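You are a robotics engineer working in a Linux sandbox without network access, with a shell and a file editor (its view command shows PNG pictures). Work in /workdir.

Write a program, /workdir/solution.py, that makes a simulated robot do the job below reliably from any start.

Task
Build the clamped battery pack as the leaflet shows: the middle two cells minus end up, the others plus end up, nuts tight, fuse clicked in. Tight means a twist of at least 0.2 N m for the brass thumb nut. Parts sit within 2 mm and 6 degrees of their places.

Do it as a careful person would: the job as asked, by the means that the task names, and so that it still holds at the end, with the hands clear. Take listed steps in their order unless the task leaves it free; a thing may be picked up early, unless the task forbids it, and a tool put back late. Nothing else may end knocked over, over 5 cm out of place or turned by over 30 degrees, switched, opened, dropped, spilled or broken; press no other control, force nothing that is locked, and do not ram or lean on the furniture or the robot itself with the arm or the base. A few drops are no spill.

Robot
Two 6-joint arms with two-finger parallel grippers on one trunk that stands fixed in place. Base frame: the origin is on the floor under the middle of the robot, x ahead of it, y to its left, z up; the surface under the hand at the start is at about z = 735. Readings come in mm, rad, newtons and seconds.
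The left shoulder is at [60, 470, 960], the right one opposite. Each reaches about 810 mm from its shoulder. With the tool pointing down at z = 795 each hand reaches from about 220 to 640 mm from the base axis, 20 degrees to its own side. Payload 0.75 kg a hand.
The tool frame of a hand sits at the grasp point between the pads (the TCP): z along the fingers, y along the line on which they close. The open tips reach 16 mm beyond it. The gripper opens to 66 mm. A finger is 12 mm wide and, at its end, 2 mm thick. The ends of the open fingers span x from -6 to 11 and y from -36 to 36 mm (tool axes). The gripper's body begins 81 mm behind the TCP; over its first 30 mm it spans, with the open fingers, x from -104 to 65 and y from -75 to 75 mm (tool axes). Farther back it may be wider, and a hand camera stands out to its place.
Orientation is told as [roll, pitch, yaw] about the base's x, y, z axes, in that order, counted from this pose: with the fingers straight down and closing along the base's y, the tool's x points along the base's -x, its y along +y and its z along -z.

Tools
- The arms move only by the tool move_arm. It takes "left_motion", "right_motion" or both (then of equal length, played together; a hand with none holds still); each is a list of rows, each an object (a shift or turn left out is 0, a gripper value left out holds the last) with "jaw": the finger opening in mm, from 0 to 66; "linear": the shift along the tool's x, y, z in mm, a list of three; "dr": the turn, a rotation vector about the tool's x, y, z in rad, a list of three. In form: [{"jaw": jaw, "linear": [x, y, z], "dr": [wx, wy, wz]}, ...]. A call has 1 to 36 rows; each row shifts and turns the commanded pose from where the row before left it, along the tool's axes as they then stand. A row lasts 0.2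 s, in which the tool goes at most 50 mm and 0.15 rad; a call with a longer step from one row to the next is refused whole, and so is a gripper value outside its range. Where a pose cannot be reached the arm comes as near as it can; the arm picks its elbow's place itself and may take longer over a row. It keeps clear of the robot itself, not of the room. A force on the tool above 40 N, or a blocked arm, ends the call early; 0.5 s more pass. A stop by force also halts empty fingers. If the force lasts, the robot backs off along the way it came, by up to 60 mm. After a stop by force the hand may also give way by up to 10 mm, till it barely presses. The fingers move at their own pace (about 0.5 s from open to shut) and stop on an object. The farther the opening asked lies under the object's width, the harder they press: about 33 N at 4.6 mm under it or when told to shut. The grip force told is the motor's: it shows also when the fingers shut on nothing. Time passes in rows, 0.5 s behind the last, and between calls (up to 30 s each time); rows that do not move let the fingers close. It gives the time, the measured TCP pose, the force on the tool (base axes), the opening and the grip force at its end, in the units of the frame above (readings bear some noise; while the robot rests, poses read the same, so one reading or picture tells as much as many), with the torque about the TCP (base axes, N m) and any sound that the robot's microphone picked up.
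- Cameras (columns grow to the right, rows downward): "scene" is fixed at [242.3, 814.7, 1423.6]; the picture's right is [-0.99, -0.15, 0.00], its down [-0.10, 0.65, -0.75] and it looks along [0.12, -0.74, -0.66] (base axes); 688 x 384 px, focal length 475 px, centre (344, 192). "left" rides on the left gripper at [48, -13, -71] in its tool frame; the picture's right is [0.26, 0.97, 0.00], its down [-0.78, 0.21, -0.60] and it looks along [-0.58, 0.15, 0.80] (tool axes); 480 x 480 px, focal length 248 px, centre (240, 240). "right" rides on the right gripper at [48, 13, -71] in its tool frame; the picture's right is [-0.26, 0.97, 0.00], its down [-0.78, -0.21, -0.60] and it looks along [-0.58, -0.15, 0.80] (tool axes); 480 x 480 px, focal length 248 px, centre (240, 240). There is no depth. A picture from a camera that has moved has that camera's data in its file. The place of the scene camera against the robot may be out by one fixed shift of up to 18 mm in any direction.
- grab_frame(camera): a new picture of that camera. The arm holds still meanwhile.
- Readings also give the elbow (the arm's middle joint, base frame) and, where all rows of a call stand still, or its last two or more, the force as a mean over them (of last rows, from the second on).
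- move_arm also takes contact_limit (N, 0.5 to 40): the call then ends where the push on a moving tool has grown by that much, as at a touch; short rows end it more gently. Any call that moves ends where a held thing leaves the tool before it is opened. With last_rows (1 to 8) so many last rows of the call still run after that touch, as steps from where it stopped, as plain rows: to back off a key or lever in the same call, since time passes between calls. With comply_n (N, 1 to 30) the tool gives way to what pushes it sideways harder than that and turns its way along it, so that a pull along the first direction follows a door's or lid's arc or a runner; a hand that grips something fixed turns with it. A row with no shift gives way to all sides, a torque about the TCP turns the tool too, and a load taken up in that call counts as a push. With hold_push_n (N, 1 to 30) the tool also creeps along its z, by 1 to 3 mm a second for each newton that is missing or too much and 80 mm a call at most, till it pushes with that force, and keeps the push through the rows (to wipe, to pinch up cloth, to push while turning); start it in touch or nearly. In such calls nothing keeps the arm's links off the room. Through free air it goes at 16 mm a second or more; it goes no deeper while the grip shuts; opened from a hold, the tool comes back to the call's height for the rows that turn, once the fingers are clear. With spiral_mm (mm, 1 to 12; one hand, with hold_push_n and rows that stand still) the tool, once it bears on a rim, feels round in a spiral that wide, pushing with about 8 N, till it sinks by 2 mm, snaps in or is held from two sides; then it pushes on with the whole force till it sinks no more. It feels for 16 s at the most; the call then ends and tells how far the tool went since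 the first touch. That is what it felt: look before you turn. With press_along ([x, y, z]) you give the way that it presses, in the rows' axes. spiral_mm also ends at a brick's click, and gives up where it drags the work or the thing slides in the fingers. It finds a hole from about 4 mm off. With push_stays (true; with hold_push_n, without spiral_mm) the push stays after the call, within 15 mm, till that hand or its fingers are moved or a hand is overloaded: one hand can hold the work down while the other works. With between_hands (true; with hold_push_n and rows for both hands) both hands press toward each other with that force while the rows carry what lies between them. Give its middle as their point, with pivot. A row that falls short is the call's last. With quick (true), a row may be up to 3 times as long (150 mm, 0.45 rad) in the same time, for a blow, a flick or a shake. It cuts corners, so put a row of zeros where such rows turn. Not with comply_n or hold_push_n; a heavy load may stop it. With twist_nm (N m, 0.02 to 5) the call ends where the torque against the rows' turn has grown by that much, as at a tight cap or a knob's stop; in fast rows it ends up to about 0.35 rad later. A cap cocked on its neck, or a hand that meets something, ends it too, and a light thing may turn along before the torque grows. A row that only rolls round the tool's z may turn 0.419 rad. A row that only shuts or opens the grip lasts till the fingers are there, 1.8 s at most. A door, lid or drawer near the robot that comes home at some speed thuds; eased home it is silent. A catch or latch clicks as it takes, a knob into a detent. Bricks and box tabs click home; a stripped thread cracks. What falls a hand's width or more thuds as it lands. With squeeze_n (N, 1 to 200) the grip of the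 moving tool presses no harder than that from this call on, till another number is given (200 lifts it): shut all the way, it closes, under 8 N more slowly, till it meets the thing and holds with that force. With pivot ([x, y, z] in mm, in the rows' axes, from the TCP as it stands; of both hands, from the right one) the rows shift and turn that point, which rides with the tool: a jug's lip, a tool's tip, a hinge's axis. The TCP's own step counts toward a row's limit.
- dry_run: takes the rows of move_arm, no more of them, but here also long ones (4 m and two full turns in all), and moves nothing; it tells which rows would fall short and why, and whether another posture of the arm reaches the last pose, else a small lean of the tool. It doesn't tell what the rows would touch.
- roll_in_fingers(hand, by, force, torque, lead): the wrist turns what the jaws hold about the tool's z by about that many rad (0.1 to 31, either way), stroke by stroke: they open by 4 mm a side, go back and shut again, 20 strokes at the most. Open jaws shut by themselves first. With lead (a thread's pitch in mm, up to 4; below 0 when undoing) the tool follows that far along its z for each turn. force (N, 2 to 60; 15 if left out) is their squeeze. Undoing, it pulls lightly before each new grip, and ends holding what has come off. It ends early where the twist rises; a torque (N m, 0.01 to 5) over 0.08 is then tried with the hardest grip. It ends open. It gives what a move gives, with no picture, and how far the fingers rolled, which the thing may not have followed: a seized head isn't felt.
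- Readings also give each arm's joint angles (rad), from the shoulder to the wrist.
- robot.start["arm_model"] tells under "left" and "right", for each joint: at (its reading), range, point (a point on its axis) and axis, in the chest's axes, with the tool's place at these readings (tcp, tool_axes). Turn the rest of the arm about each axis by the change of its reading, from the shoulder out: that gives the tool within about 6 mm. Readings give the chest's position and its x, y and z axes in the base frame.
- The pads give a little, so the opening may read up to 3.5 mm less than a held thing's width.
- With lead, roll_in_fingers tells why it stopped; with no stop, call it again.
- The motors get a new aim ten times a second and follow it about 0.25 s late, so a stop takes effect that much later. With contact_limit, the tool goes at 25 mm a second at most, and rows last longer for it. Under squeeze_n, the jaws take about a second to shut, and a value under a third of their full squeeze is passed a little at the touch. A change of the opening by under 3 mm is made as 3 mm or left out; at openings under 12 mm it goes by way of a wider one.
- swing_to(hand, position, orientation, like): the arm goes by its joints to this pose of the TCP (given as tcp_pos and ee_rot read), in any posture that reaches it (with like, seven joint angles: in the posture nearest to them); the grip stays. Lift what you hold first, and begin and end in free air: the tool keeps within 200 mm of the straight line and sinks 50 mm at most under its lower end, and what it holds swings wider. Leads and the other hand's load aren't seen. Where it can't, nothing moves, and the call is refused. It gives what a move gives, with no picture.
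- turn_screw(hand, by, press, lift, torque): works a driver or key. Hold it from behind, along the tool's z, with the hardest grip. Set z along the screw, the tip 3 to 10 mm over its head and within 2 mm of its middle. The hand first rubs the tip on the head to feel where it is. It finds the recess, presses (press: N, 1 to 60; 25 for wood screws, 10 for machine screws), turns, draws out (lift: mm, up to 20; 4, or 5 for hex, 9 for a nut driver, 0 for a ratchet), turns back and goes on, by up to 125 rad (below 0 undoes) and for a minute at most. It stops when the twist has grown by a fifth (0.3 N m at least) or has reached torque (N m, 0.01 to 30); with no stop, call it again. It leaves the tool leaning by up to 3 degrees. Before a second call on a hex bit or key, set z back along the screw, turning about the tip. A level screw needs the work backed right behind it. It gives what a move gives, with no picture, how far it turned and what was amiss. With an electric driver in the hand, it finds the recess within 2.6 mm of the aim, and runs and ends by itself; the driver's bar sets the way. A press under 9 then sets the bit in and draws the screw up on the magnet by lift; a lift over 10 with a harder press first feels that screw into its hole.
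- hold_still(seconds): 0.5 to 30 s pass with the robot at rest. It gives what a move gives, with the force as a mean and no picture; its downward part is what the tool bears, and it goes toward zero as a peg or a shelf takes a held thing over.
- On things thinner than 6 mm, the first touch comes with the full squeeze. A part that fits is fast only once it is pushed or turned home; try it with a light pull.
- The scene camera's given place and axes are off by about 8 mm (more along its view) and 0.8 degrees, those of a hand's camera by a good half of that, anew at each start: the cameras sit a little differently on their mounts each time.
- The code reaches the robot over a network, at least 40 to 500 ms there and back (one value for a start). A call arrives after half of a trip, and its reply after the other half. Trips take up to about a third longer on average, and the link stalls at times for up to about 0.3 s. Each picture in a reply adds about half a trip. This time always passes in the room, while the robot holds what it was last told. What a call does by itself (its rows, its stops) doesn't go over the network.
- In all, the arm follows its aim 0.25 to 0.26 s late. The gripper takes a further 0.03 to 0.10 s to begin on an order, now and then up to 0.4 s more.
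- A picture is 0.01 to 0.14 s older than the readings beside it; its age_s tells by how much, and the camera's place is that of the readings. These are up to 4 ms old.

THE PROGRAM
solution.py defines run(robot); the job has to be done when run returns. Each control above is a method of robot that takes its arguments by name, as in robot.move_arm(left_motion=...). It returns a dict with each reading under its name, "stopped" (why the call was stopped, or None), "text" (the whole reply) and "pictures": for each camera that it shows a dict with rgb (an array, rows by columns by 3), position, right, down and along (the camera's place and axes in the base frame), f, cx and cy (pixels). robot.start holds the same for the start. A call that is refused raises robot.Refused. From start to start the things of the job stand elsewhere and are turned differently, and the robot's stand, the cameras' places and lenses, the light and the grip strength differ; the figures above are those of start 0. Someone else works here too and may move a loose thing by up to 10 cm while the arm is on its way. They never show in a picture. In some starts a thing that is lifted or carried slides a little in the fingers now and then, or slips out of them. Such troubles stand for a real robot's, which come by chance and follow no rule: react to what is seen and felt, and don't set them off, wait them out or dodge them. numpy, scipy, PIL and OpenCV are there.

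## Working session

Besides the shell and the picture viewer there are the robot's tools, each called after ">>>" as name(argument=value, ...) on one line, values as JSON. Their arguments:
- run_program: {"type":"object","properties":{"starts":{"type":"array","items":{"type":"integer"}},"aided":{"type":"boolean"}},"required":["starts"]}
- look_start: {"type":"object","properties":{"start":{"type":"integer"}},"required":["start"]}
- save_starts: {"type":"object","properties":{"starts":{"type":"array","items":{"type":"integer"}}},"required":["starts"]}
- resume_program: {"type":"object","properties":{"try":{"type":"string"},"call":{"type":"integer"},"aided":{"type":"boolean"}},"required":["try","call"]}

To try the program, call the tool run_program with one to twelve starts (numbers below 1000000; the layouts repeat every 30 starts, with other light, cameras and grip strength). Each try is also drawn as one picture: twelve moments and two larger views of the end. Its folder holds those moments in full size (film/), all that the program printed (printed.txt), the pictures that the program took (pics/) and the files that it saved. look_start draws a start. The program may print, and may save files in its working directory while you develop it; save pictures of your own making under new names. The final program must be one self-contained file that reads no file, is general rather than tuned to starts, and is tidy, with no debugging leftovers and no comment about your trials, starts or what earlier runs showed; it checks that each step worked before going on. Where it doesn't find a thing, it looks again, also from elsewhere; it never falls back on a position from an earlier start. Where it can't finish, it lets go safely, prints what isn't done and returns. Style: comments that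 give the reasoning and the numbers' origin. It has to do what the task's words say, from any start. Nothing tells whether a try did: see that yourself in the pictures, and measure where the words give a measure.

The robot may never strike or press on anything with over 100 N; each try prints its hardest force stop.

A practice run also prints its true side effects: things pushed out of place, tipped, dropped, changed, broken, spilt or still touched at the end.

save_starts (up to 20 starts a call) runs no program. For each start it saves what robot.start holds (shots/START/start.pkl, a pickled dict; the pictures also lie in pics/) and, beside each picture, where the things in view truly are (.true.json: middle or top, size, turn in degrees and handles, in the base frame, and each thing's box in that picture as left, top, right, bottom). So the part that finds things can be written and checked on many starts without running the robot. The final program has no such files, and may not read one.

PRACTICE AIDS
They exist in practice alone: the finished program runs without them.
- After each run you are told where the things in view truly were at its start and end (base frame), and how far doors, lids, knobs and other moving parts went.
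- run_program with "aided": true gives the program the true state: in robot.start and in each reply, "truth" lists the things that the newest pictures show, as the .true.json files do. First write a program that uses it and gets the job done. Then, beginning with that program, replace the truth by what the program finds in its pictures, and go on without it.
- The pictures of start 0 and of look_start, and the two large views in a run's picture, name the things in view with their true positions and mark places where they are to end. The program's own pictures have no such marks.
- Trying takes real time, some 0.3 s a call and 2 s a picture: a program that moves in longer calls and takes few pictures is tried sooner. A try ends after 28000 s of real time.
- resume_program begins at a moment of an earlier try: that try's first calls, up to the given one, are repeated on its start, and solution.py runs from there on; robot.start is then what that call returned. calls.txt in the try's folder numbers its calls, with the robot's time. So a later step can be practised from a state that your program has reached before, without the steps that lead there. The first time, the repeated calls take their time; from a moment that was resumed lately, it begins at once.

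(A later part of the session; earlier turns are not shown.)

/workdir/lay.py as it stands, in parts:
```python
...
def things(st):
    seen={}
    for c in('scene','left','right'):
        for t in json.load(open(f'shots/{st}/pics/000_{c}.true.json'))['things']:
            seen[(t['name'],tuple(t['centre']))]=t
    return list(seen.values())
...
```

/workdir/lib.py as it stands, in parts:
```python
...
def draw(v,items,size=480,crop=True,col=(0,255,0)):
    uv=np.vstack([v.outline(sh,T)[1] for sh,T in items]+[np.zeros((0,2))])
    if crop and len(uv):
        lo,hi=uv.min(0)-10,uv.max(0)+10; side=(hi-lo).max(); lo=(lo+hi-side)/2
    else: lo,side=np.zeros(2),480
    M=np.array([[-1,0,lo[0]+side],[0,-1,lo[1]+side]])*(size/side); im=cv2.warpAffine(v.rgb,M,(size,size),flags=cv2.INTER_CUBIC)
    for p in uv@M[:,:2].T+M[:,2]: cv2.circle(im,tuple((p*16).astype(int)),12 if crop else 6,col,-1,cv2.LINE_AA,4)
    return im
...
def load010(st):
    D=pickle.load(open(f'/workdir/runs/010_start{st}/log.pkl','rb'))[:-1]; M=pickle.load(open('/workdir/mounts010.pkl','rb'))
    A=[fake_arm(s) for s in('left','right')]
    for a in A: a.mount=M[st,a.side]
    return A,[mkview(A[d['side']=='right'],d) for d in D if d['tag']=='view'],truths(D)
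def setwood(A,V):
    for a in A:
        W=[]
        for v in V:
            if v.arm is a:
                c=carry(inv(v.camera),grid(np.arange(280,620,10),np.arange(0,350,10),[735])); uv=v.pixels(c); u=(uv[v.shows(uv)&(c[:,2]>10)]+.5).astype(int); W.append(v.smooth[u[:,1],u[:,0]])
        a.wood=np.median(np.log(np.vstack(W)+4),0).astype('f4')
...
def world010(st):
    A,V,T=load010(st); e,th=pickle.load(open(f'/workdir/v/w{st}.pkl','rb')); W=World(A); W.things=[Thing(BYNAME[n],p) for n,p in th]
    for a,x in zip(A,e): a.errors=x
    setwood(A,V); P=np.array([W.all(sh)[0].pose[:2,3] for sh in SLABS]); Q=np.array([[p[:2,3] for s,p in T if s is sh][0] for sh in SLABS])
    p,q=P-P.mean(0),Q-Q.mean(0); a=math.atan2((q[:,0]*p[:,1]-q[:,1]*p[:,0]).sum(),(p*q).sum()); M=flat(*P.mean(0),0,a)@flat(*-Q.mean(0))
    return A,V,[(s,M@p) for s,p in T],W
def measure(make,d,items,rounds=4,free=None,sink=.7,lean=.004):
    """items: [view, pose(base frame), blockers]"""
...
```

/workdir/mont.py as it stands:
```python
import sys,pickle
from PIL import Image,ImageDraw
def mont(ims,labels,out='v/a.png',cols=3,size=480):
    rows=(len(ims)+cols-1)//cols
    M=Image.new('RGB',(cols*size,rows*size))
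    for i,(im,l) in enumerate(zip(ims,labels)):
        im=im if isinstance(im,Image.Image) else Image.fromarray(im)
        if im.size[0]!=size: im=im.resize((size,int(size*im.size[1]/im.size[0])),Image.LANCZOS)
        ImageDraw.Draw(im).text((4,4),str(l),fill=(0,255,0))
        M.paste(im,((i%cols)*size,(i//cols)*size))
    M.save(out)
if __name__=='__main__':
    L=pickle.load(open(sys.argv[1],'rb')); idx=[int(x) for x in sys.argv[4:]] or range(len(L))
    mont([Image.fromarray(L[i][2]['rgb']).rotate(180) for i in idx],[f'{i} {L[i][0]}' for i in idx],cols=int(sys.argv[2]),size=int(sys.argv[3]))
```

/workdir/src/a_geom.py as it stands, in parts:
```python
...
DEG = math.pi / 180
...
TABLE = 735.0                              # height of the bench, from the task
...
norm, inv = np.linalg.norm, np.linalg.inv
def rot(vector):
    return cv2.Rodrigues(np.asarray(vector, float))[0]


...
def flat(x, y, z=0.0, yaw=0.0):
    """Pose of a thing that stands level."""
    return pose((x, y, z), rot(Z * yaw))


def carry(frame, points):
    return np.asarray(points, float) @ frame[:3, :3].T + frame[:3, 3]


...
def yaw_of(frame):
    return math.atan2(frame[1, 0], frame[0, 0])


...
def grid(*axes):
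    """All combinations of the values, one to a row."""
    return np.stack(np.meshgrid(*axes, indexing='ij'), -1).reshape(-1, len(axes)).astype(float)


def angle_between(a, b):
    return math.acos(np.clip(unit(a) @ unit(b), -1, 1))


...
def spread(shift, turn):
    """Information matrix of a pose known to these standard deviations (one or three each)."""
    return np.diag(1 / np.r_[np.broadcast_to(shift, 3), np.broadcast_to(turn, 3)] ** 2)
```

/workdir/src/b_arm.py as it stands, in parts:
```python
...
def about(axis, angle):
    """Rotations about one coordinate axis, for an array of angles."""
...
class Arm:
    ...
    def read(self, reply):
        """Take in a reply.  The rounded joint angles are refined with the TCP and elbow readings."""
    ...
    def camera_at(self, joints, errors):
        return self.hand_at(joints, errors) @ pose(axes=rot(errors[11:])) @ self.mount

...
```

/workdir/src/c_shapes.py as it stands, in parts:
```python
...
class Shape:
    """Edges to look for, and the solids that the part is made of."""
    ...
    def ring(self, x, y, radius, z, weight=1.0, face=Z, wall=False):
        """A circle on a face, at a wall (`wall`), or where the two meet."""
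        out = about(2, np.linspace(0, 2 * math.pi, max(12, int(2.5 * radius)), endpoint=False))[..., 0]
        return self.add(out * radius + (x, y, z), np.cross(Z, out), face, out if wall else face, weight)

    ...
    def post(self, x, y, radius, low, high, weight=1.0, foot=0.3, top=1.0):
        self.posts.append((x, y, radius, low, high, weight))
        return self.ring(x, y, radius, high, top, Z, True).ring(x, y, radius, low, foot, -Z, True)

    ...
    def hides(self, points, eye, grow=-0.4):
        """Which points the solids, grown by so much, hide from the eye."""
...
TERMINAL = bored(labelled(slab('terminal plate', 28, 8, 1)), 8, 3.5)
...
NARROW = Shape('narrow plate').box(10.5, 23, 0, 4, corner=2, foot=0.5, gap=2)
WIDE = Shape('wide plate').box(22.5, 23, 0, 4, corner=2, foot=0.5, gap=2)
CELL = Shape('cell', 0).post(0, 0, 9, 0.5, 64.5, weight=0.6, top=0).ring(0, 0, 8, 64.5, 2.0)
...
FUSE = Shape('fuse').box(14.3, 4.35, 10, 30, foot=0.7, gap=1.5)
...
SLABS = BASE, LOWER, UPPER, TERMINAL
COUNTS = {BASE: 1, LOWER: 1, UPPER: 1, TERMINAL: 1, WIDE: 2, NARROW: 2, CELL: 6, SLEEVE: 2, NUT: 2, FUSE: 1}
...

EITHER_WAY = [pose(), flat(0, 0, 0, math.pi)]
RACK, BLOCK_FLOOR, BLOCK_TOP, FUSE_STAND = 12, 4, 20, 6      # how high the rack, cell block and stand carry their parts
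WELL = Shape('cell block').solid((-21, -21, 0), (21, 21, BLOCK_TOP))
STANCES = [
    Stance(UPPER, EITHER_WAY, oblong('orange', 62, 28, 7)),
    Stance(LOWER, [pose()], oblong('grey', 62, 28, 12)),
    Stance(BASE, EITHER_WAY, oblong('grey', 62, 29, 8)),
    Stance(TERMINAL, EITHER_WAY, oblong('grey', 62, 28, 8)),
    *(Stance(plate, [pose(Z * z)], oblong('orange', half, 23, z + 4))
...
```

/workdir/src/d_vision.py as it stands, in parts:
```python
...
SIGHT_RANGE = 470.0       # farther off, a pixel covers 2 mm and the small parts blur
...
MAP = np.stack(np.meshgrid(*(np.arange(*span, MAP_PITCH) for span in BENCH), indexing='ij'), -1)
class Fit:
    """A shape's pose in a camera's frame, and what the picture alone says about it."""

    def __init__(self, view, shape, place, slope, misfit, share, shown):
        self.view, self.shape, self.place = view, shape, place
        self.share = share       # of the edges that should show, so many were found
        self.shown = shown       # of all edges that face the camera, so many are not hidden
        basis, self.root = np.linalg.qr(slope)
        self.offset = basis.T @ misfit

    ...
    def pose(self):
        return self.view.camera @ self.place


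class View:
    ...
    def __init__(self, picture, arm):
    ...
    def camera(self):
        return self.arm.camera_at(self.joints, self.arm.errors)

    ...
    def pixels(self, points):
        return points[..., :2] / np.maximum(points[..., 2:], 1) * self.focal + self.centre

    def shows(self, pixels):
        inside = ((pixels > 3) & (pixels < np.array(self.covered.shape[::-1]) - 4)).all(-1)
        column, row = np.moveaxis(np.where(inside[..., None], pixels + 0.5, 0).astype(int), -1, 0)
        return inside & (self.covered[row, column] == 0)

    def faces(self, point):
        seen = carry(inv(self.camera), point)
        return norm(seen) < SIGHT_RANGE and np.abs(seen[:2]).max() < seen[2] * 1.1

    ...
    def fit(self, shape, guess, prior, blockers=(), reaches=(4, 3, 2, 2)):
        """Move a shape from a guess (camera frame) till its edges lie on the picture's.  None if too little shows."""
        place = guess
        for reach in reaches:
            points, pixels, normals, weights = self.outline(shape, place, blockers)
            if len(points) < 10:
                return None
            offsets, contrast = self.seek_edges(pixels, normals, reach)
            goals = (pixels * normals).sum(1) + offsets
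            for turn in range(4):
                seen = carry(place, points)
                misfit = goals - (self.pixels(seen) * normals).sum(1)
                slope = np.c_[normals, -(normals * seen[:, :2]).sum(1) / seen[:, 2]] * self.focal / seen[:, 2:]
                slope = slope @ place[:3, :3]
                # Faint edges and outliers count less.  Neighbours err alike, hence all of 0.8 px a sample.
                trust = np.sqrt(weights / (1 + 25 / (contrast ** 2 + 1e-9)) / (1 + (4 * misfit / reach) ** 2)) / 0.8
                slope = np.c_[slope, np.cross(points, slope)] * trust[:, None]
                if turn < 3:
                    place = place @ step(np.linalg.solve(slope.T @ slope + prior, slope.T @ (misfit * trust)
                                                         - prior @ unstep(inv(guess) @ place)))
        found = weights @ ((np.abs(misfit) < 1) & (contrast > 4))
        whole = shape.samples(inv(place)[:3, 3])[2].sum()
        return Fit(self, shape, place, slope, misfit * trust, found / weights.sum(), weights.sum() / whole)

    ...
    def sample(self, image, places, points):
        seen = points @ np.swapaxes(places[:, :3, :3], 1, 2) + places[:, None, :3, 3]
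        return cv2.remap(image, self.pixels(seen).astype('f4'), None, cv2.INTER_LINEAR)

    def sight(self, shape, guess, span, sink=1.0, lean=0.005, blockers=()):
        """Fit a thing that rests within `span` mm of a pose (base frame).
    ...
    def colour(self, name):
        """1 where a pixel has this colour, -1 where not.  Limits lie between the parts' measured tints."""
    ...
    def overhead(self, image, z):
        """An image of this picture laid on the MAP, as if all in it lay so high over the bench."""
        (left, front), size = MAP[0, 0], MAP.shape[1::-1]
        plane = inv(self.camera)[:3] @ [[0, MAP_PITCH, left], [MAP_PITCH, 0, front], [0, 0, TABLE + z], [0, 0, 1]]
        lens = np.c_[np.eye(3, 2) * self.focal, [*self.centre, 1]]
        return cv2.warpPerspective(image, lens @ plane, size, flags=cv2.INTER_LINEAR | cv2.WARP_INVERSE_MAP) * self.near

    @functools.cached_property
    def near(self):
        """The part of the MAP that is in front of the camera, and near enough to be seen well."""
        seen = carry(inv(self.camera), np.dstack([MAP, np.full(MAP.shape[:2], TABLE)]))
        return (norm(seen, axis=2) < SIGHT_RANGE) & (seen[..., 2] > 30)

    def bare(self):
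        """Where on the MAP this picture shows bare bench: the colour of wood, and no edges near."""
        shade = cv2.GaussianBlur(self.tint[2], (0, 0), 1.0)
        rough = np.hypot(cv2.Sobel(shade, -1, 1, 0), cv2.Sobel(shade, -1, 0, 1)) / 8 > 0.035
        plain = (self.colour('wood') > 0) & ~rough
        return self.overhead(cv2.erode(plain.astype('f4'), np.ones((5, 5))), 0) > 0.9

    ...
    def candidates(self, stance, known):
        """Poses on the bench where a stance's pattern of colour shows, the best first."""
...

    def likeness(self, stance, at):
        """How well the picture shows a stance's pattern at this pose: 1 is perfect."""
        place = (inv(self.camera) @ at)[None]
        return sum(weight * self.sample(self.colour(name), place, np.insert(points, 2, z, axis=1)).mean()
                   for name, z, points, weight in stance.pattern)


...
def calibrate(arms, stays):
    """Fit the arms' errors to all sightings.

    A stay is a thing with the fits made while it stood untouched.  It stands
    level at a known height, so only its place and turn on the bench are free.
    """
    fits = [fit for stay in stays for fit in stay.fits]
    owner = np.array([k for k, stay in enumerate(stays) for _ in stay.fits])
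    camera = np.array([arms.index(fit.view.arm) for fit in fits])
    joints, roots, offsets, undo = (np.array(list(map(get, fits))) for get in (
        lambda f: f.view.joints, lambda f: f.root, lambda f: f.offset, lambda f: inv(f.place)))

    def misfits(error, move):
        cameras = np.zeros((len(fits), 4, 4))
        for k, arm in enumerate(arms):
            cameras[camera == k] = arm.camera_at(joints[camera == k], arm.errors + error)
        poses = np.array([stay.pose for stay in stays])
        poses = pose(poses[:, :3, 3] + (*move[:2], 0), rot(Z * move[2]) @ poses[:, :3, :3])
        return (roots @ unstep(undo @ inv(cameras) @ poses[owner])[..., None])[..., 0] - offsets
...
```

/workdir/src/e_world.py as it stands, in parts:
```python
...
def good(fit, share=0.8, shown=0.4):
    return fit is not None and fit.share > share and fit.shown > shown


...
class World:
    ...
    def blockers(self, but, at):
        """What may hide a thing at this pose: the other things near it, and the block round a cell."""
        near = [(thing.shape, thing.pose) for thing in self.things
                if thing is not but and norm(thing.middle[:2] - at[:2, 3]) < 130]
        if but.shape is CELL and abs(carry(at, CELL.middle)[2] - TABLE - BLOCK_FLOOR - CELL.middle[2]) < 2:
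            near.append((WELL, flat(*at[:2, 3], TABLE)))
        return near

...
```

View /workdir/v/a.png

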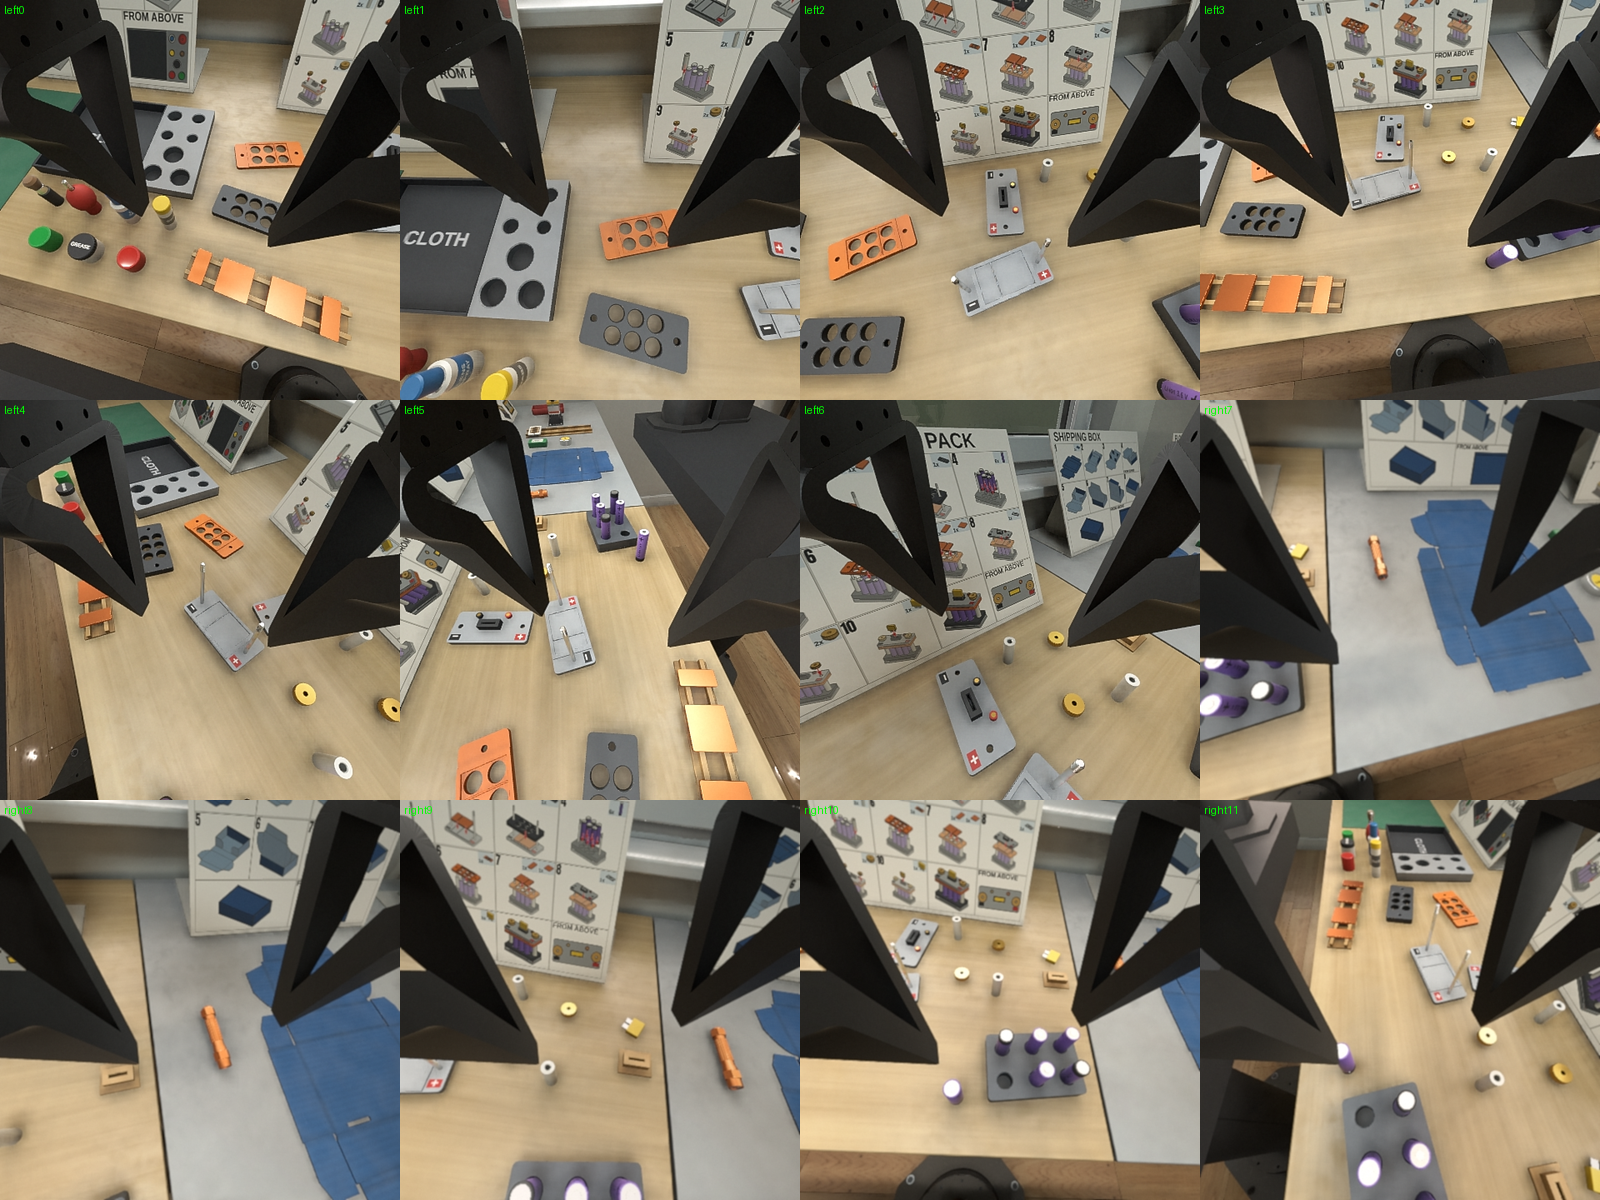

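```bash
cd /workdir && python3 - <<'E'
import re
p='src/d_vision.py'; s=open(p).read()
s=s.replace('''    def __init__(self, view, shape, place, slope, misfit, share, shown):
        self.view, self.shape, self.place = view, shape, place
        self.share = share       # of the edges that should show, so many were found
        self.shown = shown       # of all edges that face the camera, so many are not hidden
''','''    def __init__(self, view, place, slope, misfit, share, shown):
        self.arm, self.joints, self.place = view.arm, view.joints, place
        self.share = share       # of the edges that should show, so many were found
        self.shown = shown       # of all edges that face the camera, so many are not hidden
        self.scatter = np.abs(misfit).mean()
''')
s=s.replace("        return self.view.camera @ self.place","        return self.arm.camera_at(self.joints, self.arm.errors) @ self.place")
s=s.replace("return Fit(self, shape, place,","return Fit(self, place,")
s=s.replace("arms.index(fit.view.arm)","arms.index(fit.arm)").replace("lambda f: f.view.joints","lambda f: f.joints")
s=s.replace('''        return cv2.warpPerspective(image, lens @ plane, size, flags=cv2.INTER_LINEAR | cv2.WARP_INVERSE_MAP) * self.near

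    @functools.cached_property
    def near(self):
        """The part of the MAP that is in front of the camera, and near enough to be seen well."""
        seen = carry(inv(self.camera), np.dstack([MAP, np.full(MAP.shape[:2], TABLE)]))
        return (norm(seen, axis=2) < SIGHT_RANGE) & (seen[..., 2] > 30)
''','''        eye, along = self.camera[:3, 3], self.camera[:3, 2]
        x, y, z = MAP[:, :1, 0] - eye[0], MAP[:1, :, 1] - eye[1], TABLE - eye[2]
        near = (x ** 2 + z ** 2 < SIGHT_RANGE ** 2 - y ** 2) & (x * along[0] + z * along[2] > 30 - y * along[1])
        return cv2.warpPerspective(image, lens @ plane, size, flags=cv2.INTER_LINEAR | cv2.WARP_INVERSE_MAP) * near
''')
s=s.replace('''    def likeness(self, stance, at):''','''    def polarity(self, at, blockers):
        """Above 0 where a cell at this pose has its black band at the minus end, below 0 where at the other."""
        place = inv(self.camera) @ at
        eye = inv(place)[:3, 3]
        facing = math.atan2(eye[1], eye[0]) + np.linspace(-0.8, 0.8, 9)
        votes = 0
        for z, way in ((3.5, -1), (61.5, 1)):
            points = np.c_[9 * np.cos(facing), 9 * np.sin(facing), np.full(9, z)]
            seen = carry(place, points)
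            keep = self.shows(self.pixels(seen))
            for other, where in blockers:
                keep &= ~other.hides(carry(inv(where) @ at, points), inv(where)[:3] @ self.camera[:, 3], 1)
            wide = min(4, 6 * self.focal * norm(eye[:2]) / norm(seen[4]) ** 2)       # the band, in pixels
            votes += way * wide * keep @ self.sample(self.colour('purple'), place[None], points)[0] / 9
        return votes

    def likeness(self, stance, at):''')
open(p,'w').write(s)
E
cat > m23.py <<'E'
from lib import *
ims=[];lab=[]
for st in map(int,sys.argv[1:]):
    A,V,T,W=world010(st); out=[]
    for c in W.all(CELL):
        votes=[]
        for v in V:
            if v.faces(c.middle):
                f=W.sight(v,c,3)
                if good(f,.7,.3):
                    x=v.polarity(f.pose,W.blockers(c,c.pose)); votes.append(x)
        out.append(np.round(votes,1))
    print(st,*out)
E
export OMP_NUM_THREADS=1 OPENBLAS_NUM_THREADS=1; python3 m23.py 0 1 2 3 4 5 6 7 8 9 10 11
```

```text
0 [3.  2.3 0.9 2.6] [4.3 5.8 1.8 3.2] [1.1 3.1 2.7] [2.1 0.6 2.7 1.1 1.6] [-3.1 -1.1 -2.4 -1.1] [-2.5 -2.9]
1 [1.  3.3 3.9] [2.  3.3] [1.2 2.9 3.9] [2.4] [-2.  -3.7] [-3.3]
2 [2.  0.2 2.6 1.6 1.5] [3.1 1.4 1.9 0.9 0.8] [1.6 1.  2.1 0.6 1.6] [2.2 1.2 2.5] [-1.8 -2.6] [-3.  -2.3]
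3 [2.4 1.9 2.6 3.2 3.6] [2.9 1.1 2.5 3.6] [2.9 0.7 3.1 1.4 3.8] [1.4 3.  3.2] [-2.4 -3.2]
4 [2.6 0.8 3.  3.1 3.6] [1.8 1.3 2.2 3.  3.3] [2.8 0.2 2.7 3.4] [1.8 1.6 2.8]
5 [2.7 2.7 2.5] [2.5 1.4 2.8 3.6] [1.8 2.  3.1] [-1.2 -0.9 -3.2] [3.  3.3] [-0.9 -2.5 -1.  -2.2]
6 [3.3 1.5 2.1] [3.1 3.  1.4 1.  1.6] [-2.8 -1.9 -2. ] [-3.1 -3.3 -2.2 -2.  -2.2]
7 [2.9 1.  3.4 3.1 2.3 3. ] [3.1 3.3 2.5 2.3 2.5] [2.7 1.4 3.4 1.6 3.3] [3.3 1.6 2.8] [-1.5 -3.5 -3.5] [-3.2 -1.4 -0.9 -1.8]
8 [2.7 2.4 3.1] [2.9 2.7 1.1 2.4] [2.5 3.1 3.2] [1.7 1.2 1.2] [-2.2 -2.9 -3.5] [-3.  -2.2 -0.3]
9 [3.2 2.8 2.  1.5 3. ] [2.3 2.6 3.5] [2.4 2.8 3.2] [1.8 3.1 3.7] [-1.4 -3.  -3.8] [-2.9 -2.1 -1.1 -2.4]
10 [2.8 1.2 2.8 2.8 3.7] [2.2 1.5 3.2 3.5] [2.7 1.4 3.3 3.2 2.6] [1.7 3.1 3.2] [-1.9 -3.3]
11 [3.1 2.8 1.1 1.8 2.2] [2.6 2.2 1.  2.4] [2.9 3.1 0.9 2.2] [2.9 1.8 0.7 1.6] [-3.1 -1.9 -0.9] [-2.5 -1.8]
```

```bash
cd /workdir && cat > src/e_world.py <<'E'


# ---------------------------------------------------------------------------
# What is on the bench.
# ---------------------------------------------------------------------------
class Thing:
    def __init__(self, shape, at):
        self.shape, self.pose = shape, at
        self.fits = []           # the sightings since it was last touched
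        self.grip = None         # its pose in the hand frame, while it is held
        self.seat = None         # its pose in the pack, once it is built in

    @property
    def middle(self):
        return carry(self.pose, self.shape.middle)

    @property
    def skin(self):
        return carry(self.pose, self.shape.skin)

    @property
    def underside(self):
        """How high over the bench its lowest point is."""
        return self.skin[:, 2].min() - TABLE

    def footprint(self):
        """The part of the MAP under it."""
        corners = (self.skin[:, 1::-1] - MAP[0, 0, ::-1]) / MAP_PITCH
        return cv2.fillConvexPoly(np.zeros(MAP.shape[:2], 'u1'), cv2.convexHull(corners.round().astype('i4')), 1) > 0


def good(fit, share=0.8, shown=0.4):
    return fit is not None and fit.share > share and fit.shown > shown


def best_of(fits):
    return max((fit for fit in fits if fit), key=lambda fit: fit.share - fit.scatter, default=None)


def distance_to(region):
    """For each cell of the MAP, how far off the nearest cell of a region is."""
    return cv2.distanceTransform((~region).astype('u1'), cv2.DIST_L2, 5) * MAP_PITCH


def levelled(at, like):
    """A measured pose, with the height and tilt of the pose that it is known to resemble."""
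    return pose((*at[:2, 3], like[2, 3]), rot(Z * yaw_of(at @ inv(like))) @ like[:3, :3])


class World:
    """The parts that have been found, and the lie of the bench round them."""

    def __init__(self, arms):
        self.arms, self.things = arms, []
        self.stays = []                              # things, each with its sightings at one place
        self.bare = np.zeros(MAP.shape[:2], bool)    # where there is nothing but the bench and loose parts
        self.relief = np.zeros((0, 3))               # points on top of whatever else there is

    def all(self, shape):
        return [thing for thing in self.things if thing.shape is shape]

    def missing(self):
        return [shape for shape, count in COUNTS.items() if len(self.all(shape)) < count]

    def touch(self, thing):
        """The thing may be moved from now on, so later sightings do not go with the earlier ones."""
        if thing in self.stays:
            stay = self.stays[self.stays.index(thing)] = Thing(thing.shape, thing.pose)
            stay.fits, thing.fits = thing.fits, []

    def calibrate(self):
        if any(stay.fits for stay in self.stays):
            calibrate(self.arms, [stay for stay in self.stays if stay.fits])

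    def blockers(self, but, at):
        """What may hide a thing at this pose: the other things near it, and the block round a cell."""
        near = [(thing.shape, thing.pose) for thing in self.things
                if thing is not but and norm(thing.middle[:2] - at[:2, 3]) < 150]
        if but.shape is CELL and abs(carry(at, CELL.middle)[2] - TABLE - BLOCK_FLOOR - CELL.middle[2]) < 2:
            near.append((WELL, flat(*at[:2, 3], TABLE)))
        return near

    def sight(self, view, thing, span, sink=1.0, lean=0.005):
        return view.sight(thing.shape, thing.pose, span, sink, lean, self.blockers(thing, thing.pose))

    def find_bearings(self, views):
        """Calibrate roughly on the four big parts, which can be told even from a camera that is 6 degrees out."""
        stays = []
        for stance in STANCES[:len(SLABS)]:
            fits = {view: best_of(view.sight(stance.shape, at @ rest, 10, sink=10, lean=0.05)
                                  for at in view.candidates(stance, [])[:3] for rest in stance.rests) for view in views}
            fits = {view: fit for view, fit in fits.items() if good(fit, 0.85, 0.6)}
            if fits:
                first = best_of(fits.values()).pose
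                stays.append(Thing(stance.shape, flat(*first[:2, 3], TABLE, yaw_of(first))))
                for view, fit in fits.items():
                    if stance.shape.ends == 2 and fit.pose[:3, 0] @ first[:3, 0] < 0:
                        fit = view.fit(stance.shape, fit.place @ EITHER_WAY[1], spread(5, 0.05))
                    stays[-1].fits.append(fit)
        if stays:
            calibrate(self.arms, stays)
        return stays

    def discover(self, shape, views, usual=True):
        """Add the things of this shape that the pictures show, the most convincing first."""
        trials = []
        for stance in STANCES:
            for view in views if stance.shape is shape and stance.usual == usual else ():
                for at in view.candidates(stance, self.things):
                    if any(stance is other and norm(at[:2, 3] - spot) < 6 for _, other, spot, _ in trials):
                        continue
                    fits = {self.sight(view, Thing(shape, at @ rest), 6): rest for rest in stance.rests}
                    fit = best_of(fits)
                    if good(fit, 0.72, 0.3):
                        thing = Thing(shape, levelled(fit.pose, at @ fits[fit]))
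                        at = thing.pose @ inv(fits[fit])
                        trials.append((self.weigh(thing, stance, at, views), stance, at[:2, 3], thing))
        before = len(self.things)
        for weight, _, _, thing in sorted(trials, key=lambda trial: -trial[0]):
            if weight > 0.25 and shape in self.missing() and not self.overlaps(thing):
                self.things.append(thing)
                self.stays.append(thing)
                if shape is CELL:
                    self.orient(thing, views)
        if len(self.things) > before and shape in self.missing():       # the new ones explain what they hide
            self.discover(shape, views, usual)

    def weigh(self, thing, stance, at, views):
        """The evidence for a thing.  A true part has its edges and colours in every picture that shows its place."""
        total = 0
        for view in views:
            fit = self.sight(view, thing, 3) if view.faces(thing.middle) else None
            if fit and fit.shown > 0.3:
                likeness = view.likeness(stance, fit.pose @ inv(thing.pose) @ at) / fit.shown ** 0.5
                total += fit.shown * (2 * (fit.share - 0.8) + max(likeness - 0.45, -0.35))      # glare spoils colours
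                if good(fit):
                    thing.fits.append(fit)
        return total

    def overlaps(self, thing):
        inner = distance_to(~thing.footprint()) > 3
        return any((inner & other.footprint()).any() for other in self.things if other.grip is None)

    def orient(self, cell, views):
        """Turn a cell's pose end over end if the pictures show its black band at the other end."""
        fits = {view: self.sight(view, cell, 3) for view in views if view.faces(cell.middle)}
        if sum(view.polarity(fit.pose, self.blockers(cell, cell.pose))
               for view, fit in fits.items() if good(fit, 0.7, 0.3)) < 0:
            cell.pose, cell.fits = cell.pose @ END_OVER_END, []

    def chart(self, views):
        """Map the bare bench.  All else is taken to rise from its edge as steeply as the leaflet, 4 in 1."""
        self.bare |= np.any([view.bare() for view in views], 0)
        # The leaflet stands at the back, and the tallest of the other things are bottles of 88 mm.
        tallest = np.select([MAP[..., 0] < 250, MAP[..., 0] < 600], [0.0, 90.0], 300.0)
        for thing in self.things:
            near = distance_to(thing.footprint())
            if thing.underside < 2:
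                self.bare |= near < 12               # its shadow, and the bench that it hides
            else:
                tallest[near < 30] = BLOCK_TOP if thing.shape is not WIDE and thing.shape is not NARROW else RACK
        self.relief = np.dstack([MAP, np.minimum(4 * distance_to(self.bare) - 16, tallest)])[::4, ::4].reshape(-1, 3)
        self.relief = self.relief[self.relief[:, 2] > 0] + Z * TABLE

    def solids(self, but):
        """Points on all things but this one."""
        return np.vstack([thing.skin for thing in self.things if thing is not but] + [np.zeros((0, 3))])

    def spots(self, thing, margin):
        """Poses in which a thing could be set down, upright, with this much bare bench round it."""
        taken = np.any([~self.bare] + [other.footprint() for other in self.things if other is not thing], 0)
        free = distance_to(taken | (MAP[..., 0] < 245))
        yaws = np.arange(0, 2 * math.pi / thing.shape.ends, 22.5 * DEG) if thing.shape.ends else [0]
        x, y, yaw = grid(np.arange(265, 560, 12), np.arange(-220, 400, 12), yaws).T
        spots = pose(np.c_[x, y, 0 * x + TABLE], about(2, yaw))
        for point in thing.shape.skin[::len(thing.shape.skin) // 150 + 1]:
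            cells = ((spots[:, :2, :2] @ point[:2] + spots[:, :2, 3] - MAP[0, 0]) / MAP_PITCH).round().astype(int)
            spots = spots[free[cells[:, 0], cells[:, 1]] > margin]
        return spots
E
python3 - <<'E'
p='/workdir/src/c_shapes.py'; s=open(p).read()
s=s.replace('''EITHER_WAY = [pose(), flat(0, 0, 0, math.pi)]
''','''EITHER_WAY = [pose(), flat(0, 0, 0, math.pi)]
END_OVER_END = pose(Z * 65, rot(X * math.pi))                # of a cell
''')
open(p,'w').write(s)
E
cat > m18.py <<'E'
from lib import *
for st in map(int,sys.argv[1:]):
    A,V,T=load010(st); t0=time.time(); V=[v for i,v in enumerate(V) if i!=8]
    setwood(A,V); W=World(A); S=W.find_bearings(V); t1=time.time()
    print(st,[[sum(f.arm is a for f in s.fits) for a in A] for s in S],end=' ')
    for sh in COUNTS:
        W.discover(sh,V)
        if sh in(TERMINAL,CELL,FUSE): W.calibrate()
    W.chart(V)
    print('missing',[s.name for s in W.missing()],[int(c.pose[2,2]>0) for c in W.all(CELL)],end='')
    E=[min((norm(t.middle-carry(p,sh.middle)),) for t in W.all(sh))[0] if W.all(sh) else 99 for sh,p in T]
    print(' off',np.round([np.median(E),max(E)],1),round(t1-t0),round(time.time()-t1),flush=True)
    pickle.dump(([a.errors for a in A],[(t.shape.name,t.pose) for t in W.things]),open(f'v/w{st}.pkl','wb'))
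    pickle.dump((W.bare,W.relief),open(f'v/r{st}.pkl','wb'))
E
export OMP_NUM_THREADS=1 OPENBLAS_NUM_THREADS=1; (python3 m18.py 0 1 2 3 4 5 > v/o1 2>&1 &  python3 m18.py 6 7 8 9 10 11 > v/o2 2>&1; wait); cat v/o1 v/o2
```

```text
0 [[4, 0], [5, 0], [2, 0], [4, 1]] missing [] [1, 1, 0, 0, 1, 1] off [ 6.6 11.2] 25 28
1 [[3, 4], [4, 1], [0, 3], [1, 3]] missing [] [1, 1, 1, 0, 1, 0] off [6.1 7.4] 22 23
2 [[5, 0], [4, 2], [2, 3], [3, 0]] missing [] [1, 1, 1, 0, 0, 1] off [12.5 14.1] 20 24
3 [[5, 0], [3, 3], [3, 2], [2, 4]] missing ['cell'] [1, 1, 1, 1, 0] off [ 7.1 38.7] 20 24
4 [[4, 0], [4, 2], [2, 3], [2, 4]] missing [] [1, 1, 1, 0, 1, 0] off [1.8 4.2] 19 27
5 [[5, 2], [4, 4], [2, 2], [4, 4]] missing [] [1, 1, 1, 0, 1, 0] off [3.3 5.1] 27 27
6 [[5, 0], [4, 0], [3, 1], [4, 0]] missing ['cell'] [0, 0, 1, 1, 1] off [ 2.6 44.8] 26 32
7 [[4, 0], [3, 0], [3, 1], [3, 0]] missing [] [1, 1, 1, 1, 0, 0] off [ 9.2 15.3] 19 24
8 [[4, 0], [3, 1], [4, 1], [4, 3]] missing ['wide plate'] [1, 1, 1, 1, 0, 0] off [ 5.  71.2] 18 24
9 [[4, 0], [5, 2], [4, 2], [4, 2]] missing [] [1, 1, 1, 1, 0, 0] off [4.9 7.3] 20 22
10 [[5, 2], [3, 3], [0, 4], [3, 0]] missing ['cell'] [1, 1, 1, 1, 0] off [ 6.9 37. ] 18 23
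11 [[4, 0], [5, 0], [4, 2], [4, 1]] missing ['cell'] [1, 1, 1, 1, 0] off [ 2.9 38.7] 23 28
```

```bash
cd /workdir && cat > m24.py <<'E'
from lib import *
ims=[];lab=[]
for st in map(int,sys.argv[1:]):
    A,V,T,W=world010(st)
    for sh,p in T:
        if min(norm(t.middle-carry(p,sh.middle)) for t in W.all(sh))>20:
            th=Thing(sh,p); stc=[s for s in STANCES if s.shape is sh][0]; n=0
            for i,v in enumerate(V):
                if v.faces(th.middle):
                    f=W.sight(v,th,6)
                    if f and f.shown>.3 and n<4:
                        at=flat(*f.pose[:2,3],TABLE,yaw_of(f.pose)); n+=1
                        c=[norm(a[:2,3]-at[:2,3]) for a in v.candidates(stc,W.things)]
                        ims.append(draw(v,[(sh,f.place)],260)); lab.append(f'{st}/{i} sh{f.share:.2f} vis{f.shown:.2f} like{v.likeness(stc,at):.2f} c{min(c,default=99):.0f}')
mont(ims,lab,cols=5,size=260)
E
export OMP_NUM_THREADS=1 OPENBLAS_NUM_THREADS=1; python3 m24.py 3 6 8 10 11
```

```text
(no output)
```

View /workdir/v/a.png

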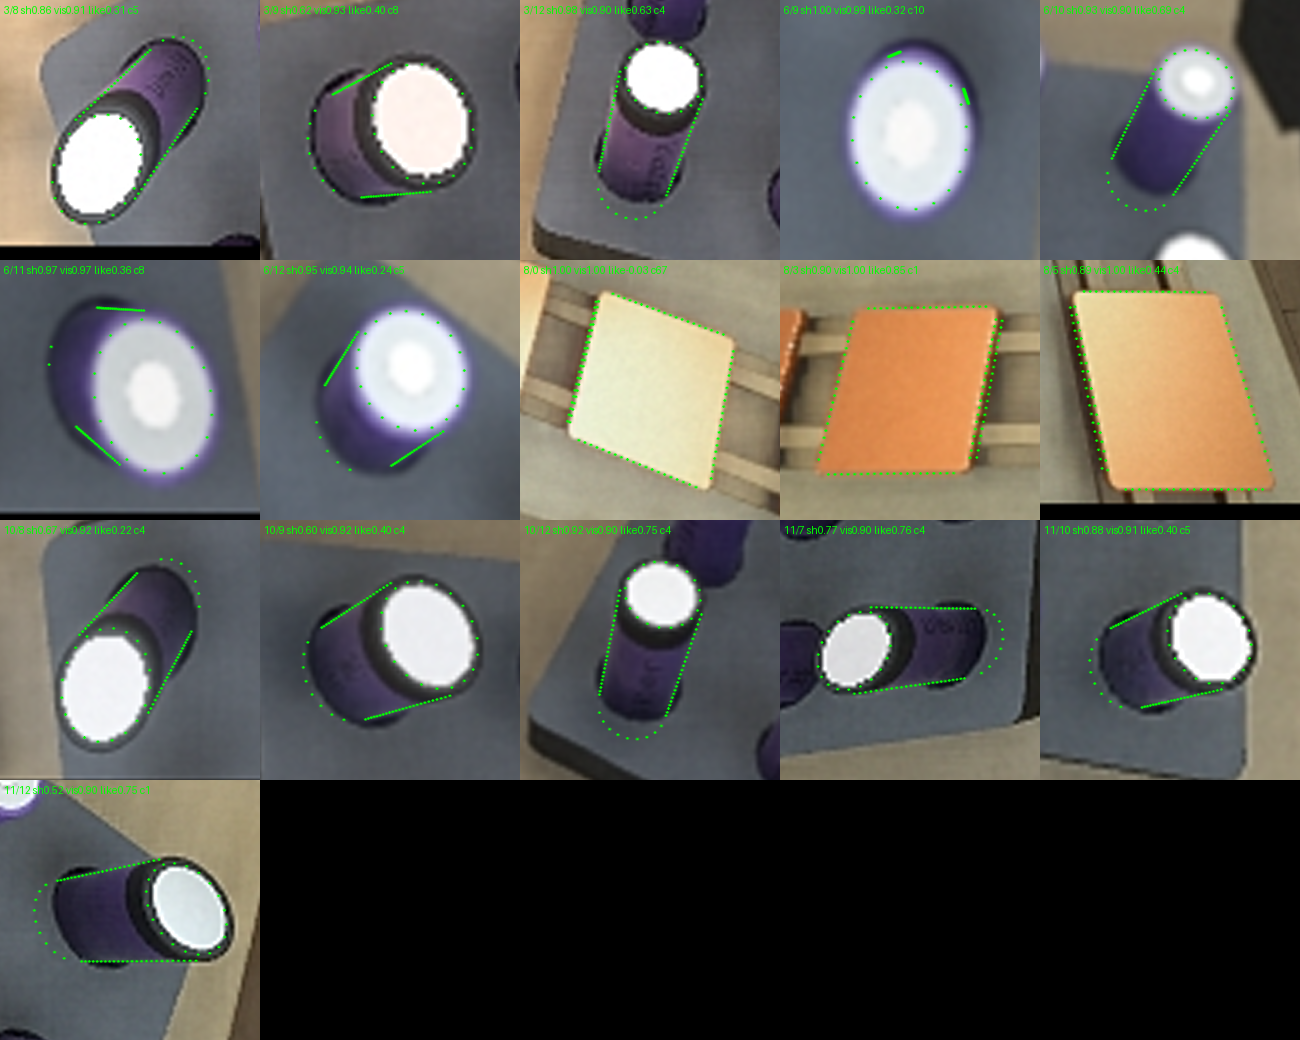

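```bash
cd /workdir && cat > m25.py <<'E'
from lib import *
for flip in (0,1):
    items=[]
    for st in (0,1,2,4,5,7,8,9):
        A,V,T,W=world010(st)
        for c in W.all(CELL):
            if (c.pose[2,2]<0)==flip:
                for v in V:
                    if v.faces(c.middle) and norm(v.camera[:3,3]-c.middle)<290: items.append([v,c.pose@END_OVER_END if flip else c.pose,W.blockers(c,c.pose)])
    mk=lambda d: Shape('c',0).post(0,0,d['R'],.5,64.5,weight=.6,top=0).ring(0,0,d['r'],d['z'],2.)
    Q=measure(mk,dict(R=9,r=7.2 if flip else 8,z=64.6),items[:60],lean=.02,sink=.4)
    print(np.round(np.percentile([angle_between(f.pose[:3,2],Z)/DEG for f in Q],[50,90]),2))
E
export OMP_NUM_THREADS=1 OPENBLAS_NUM_THREADS=1; python3 m25.py
```

```text
0 share nan {'R': '9.06±1.83', 'r': '8.17±1.83', 'z': '64.07±1.83'}
numpy/_core/fromnumeric.py:3860: RuntimeWarning: Mean of empty slice.
  return _methods._mean(a, axis=axis, dtype=dtype,
numpy/_core/_methods.py:144: RuntimeWarning: invalid value encountered in scalar divide
  ret = ret.dtype.type(ret / rcount)
Traceback (most recent call last):
  File "/workdir/m25.py", line 12, in <module>
    print(np.round(np.percentile([angle_between(f.pose[:3,2],Z)/DEG for f in Q],[50,90]),2))
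                   ~~~~~~~~~~~~~^^^^^^^^^^^^^^^^^^^^^^^^^^^^^^^^^^^^^^^^^^^^^^^^^^^^^^^^
IndexError: index -1 is out of bounds for axis 0 with size 0
```

```bash
cd /workdir && sed -i "s/post(0,0,d\['R'\],.5,64.5,/post(0,0,d['R'],.5,d['z'],/" m25.py && export OMP_NUM_THREADS=1 OPENBLAS_NUM_THREADS=1; python3 m25.py
```

```text
50 share 0.96 {'R': '9.07±0.09', 'r': '8.17±0.06', 'z': '63.98±1.49'}
[0.19 0.4 ]
31 share 0.96 {'R': '9.17±0.10', 'r': '7.56±0.06', 'z': '63.02±1.44'}
[0.22 0.43]
```

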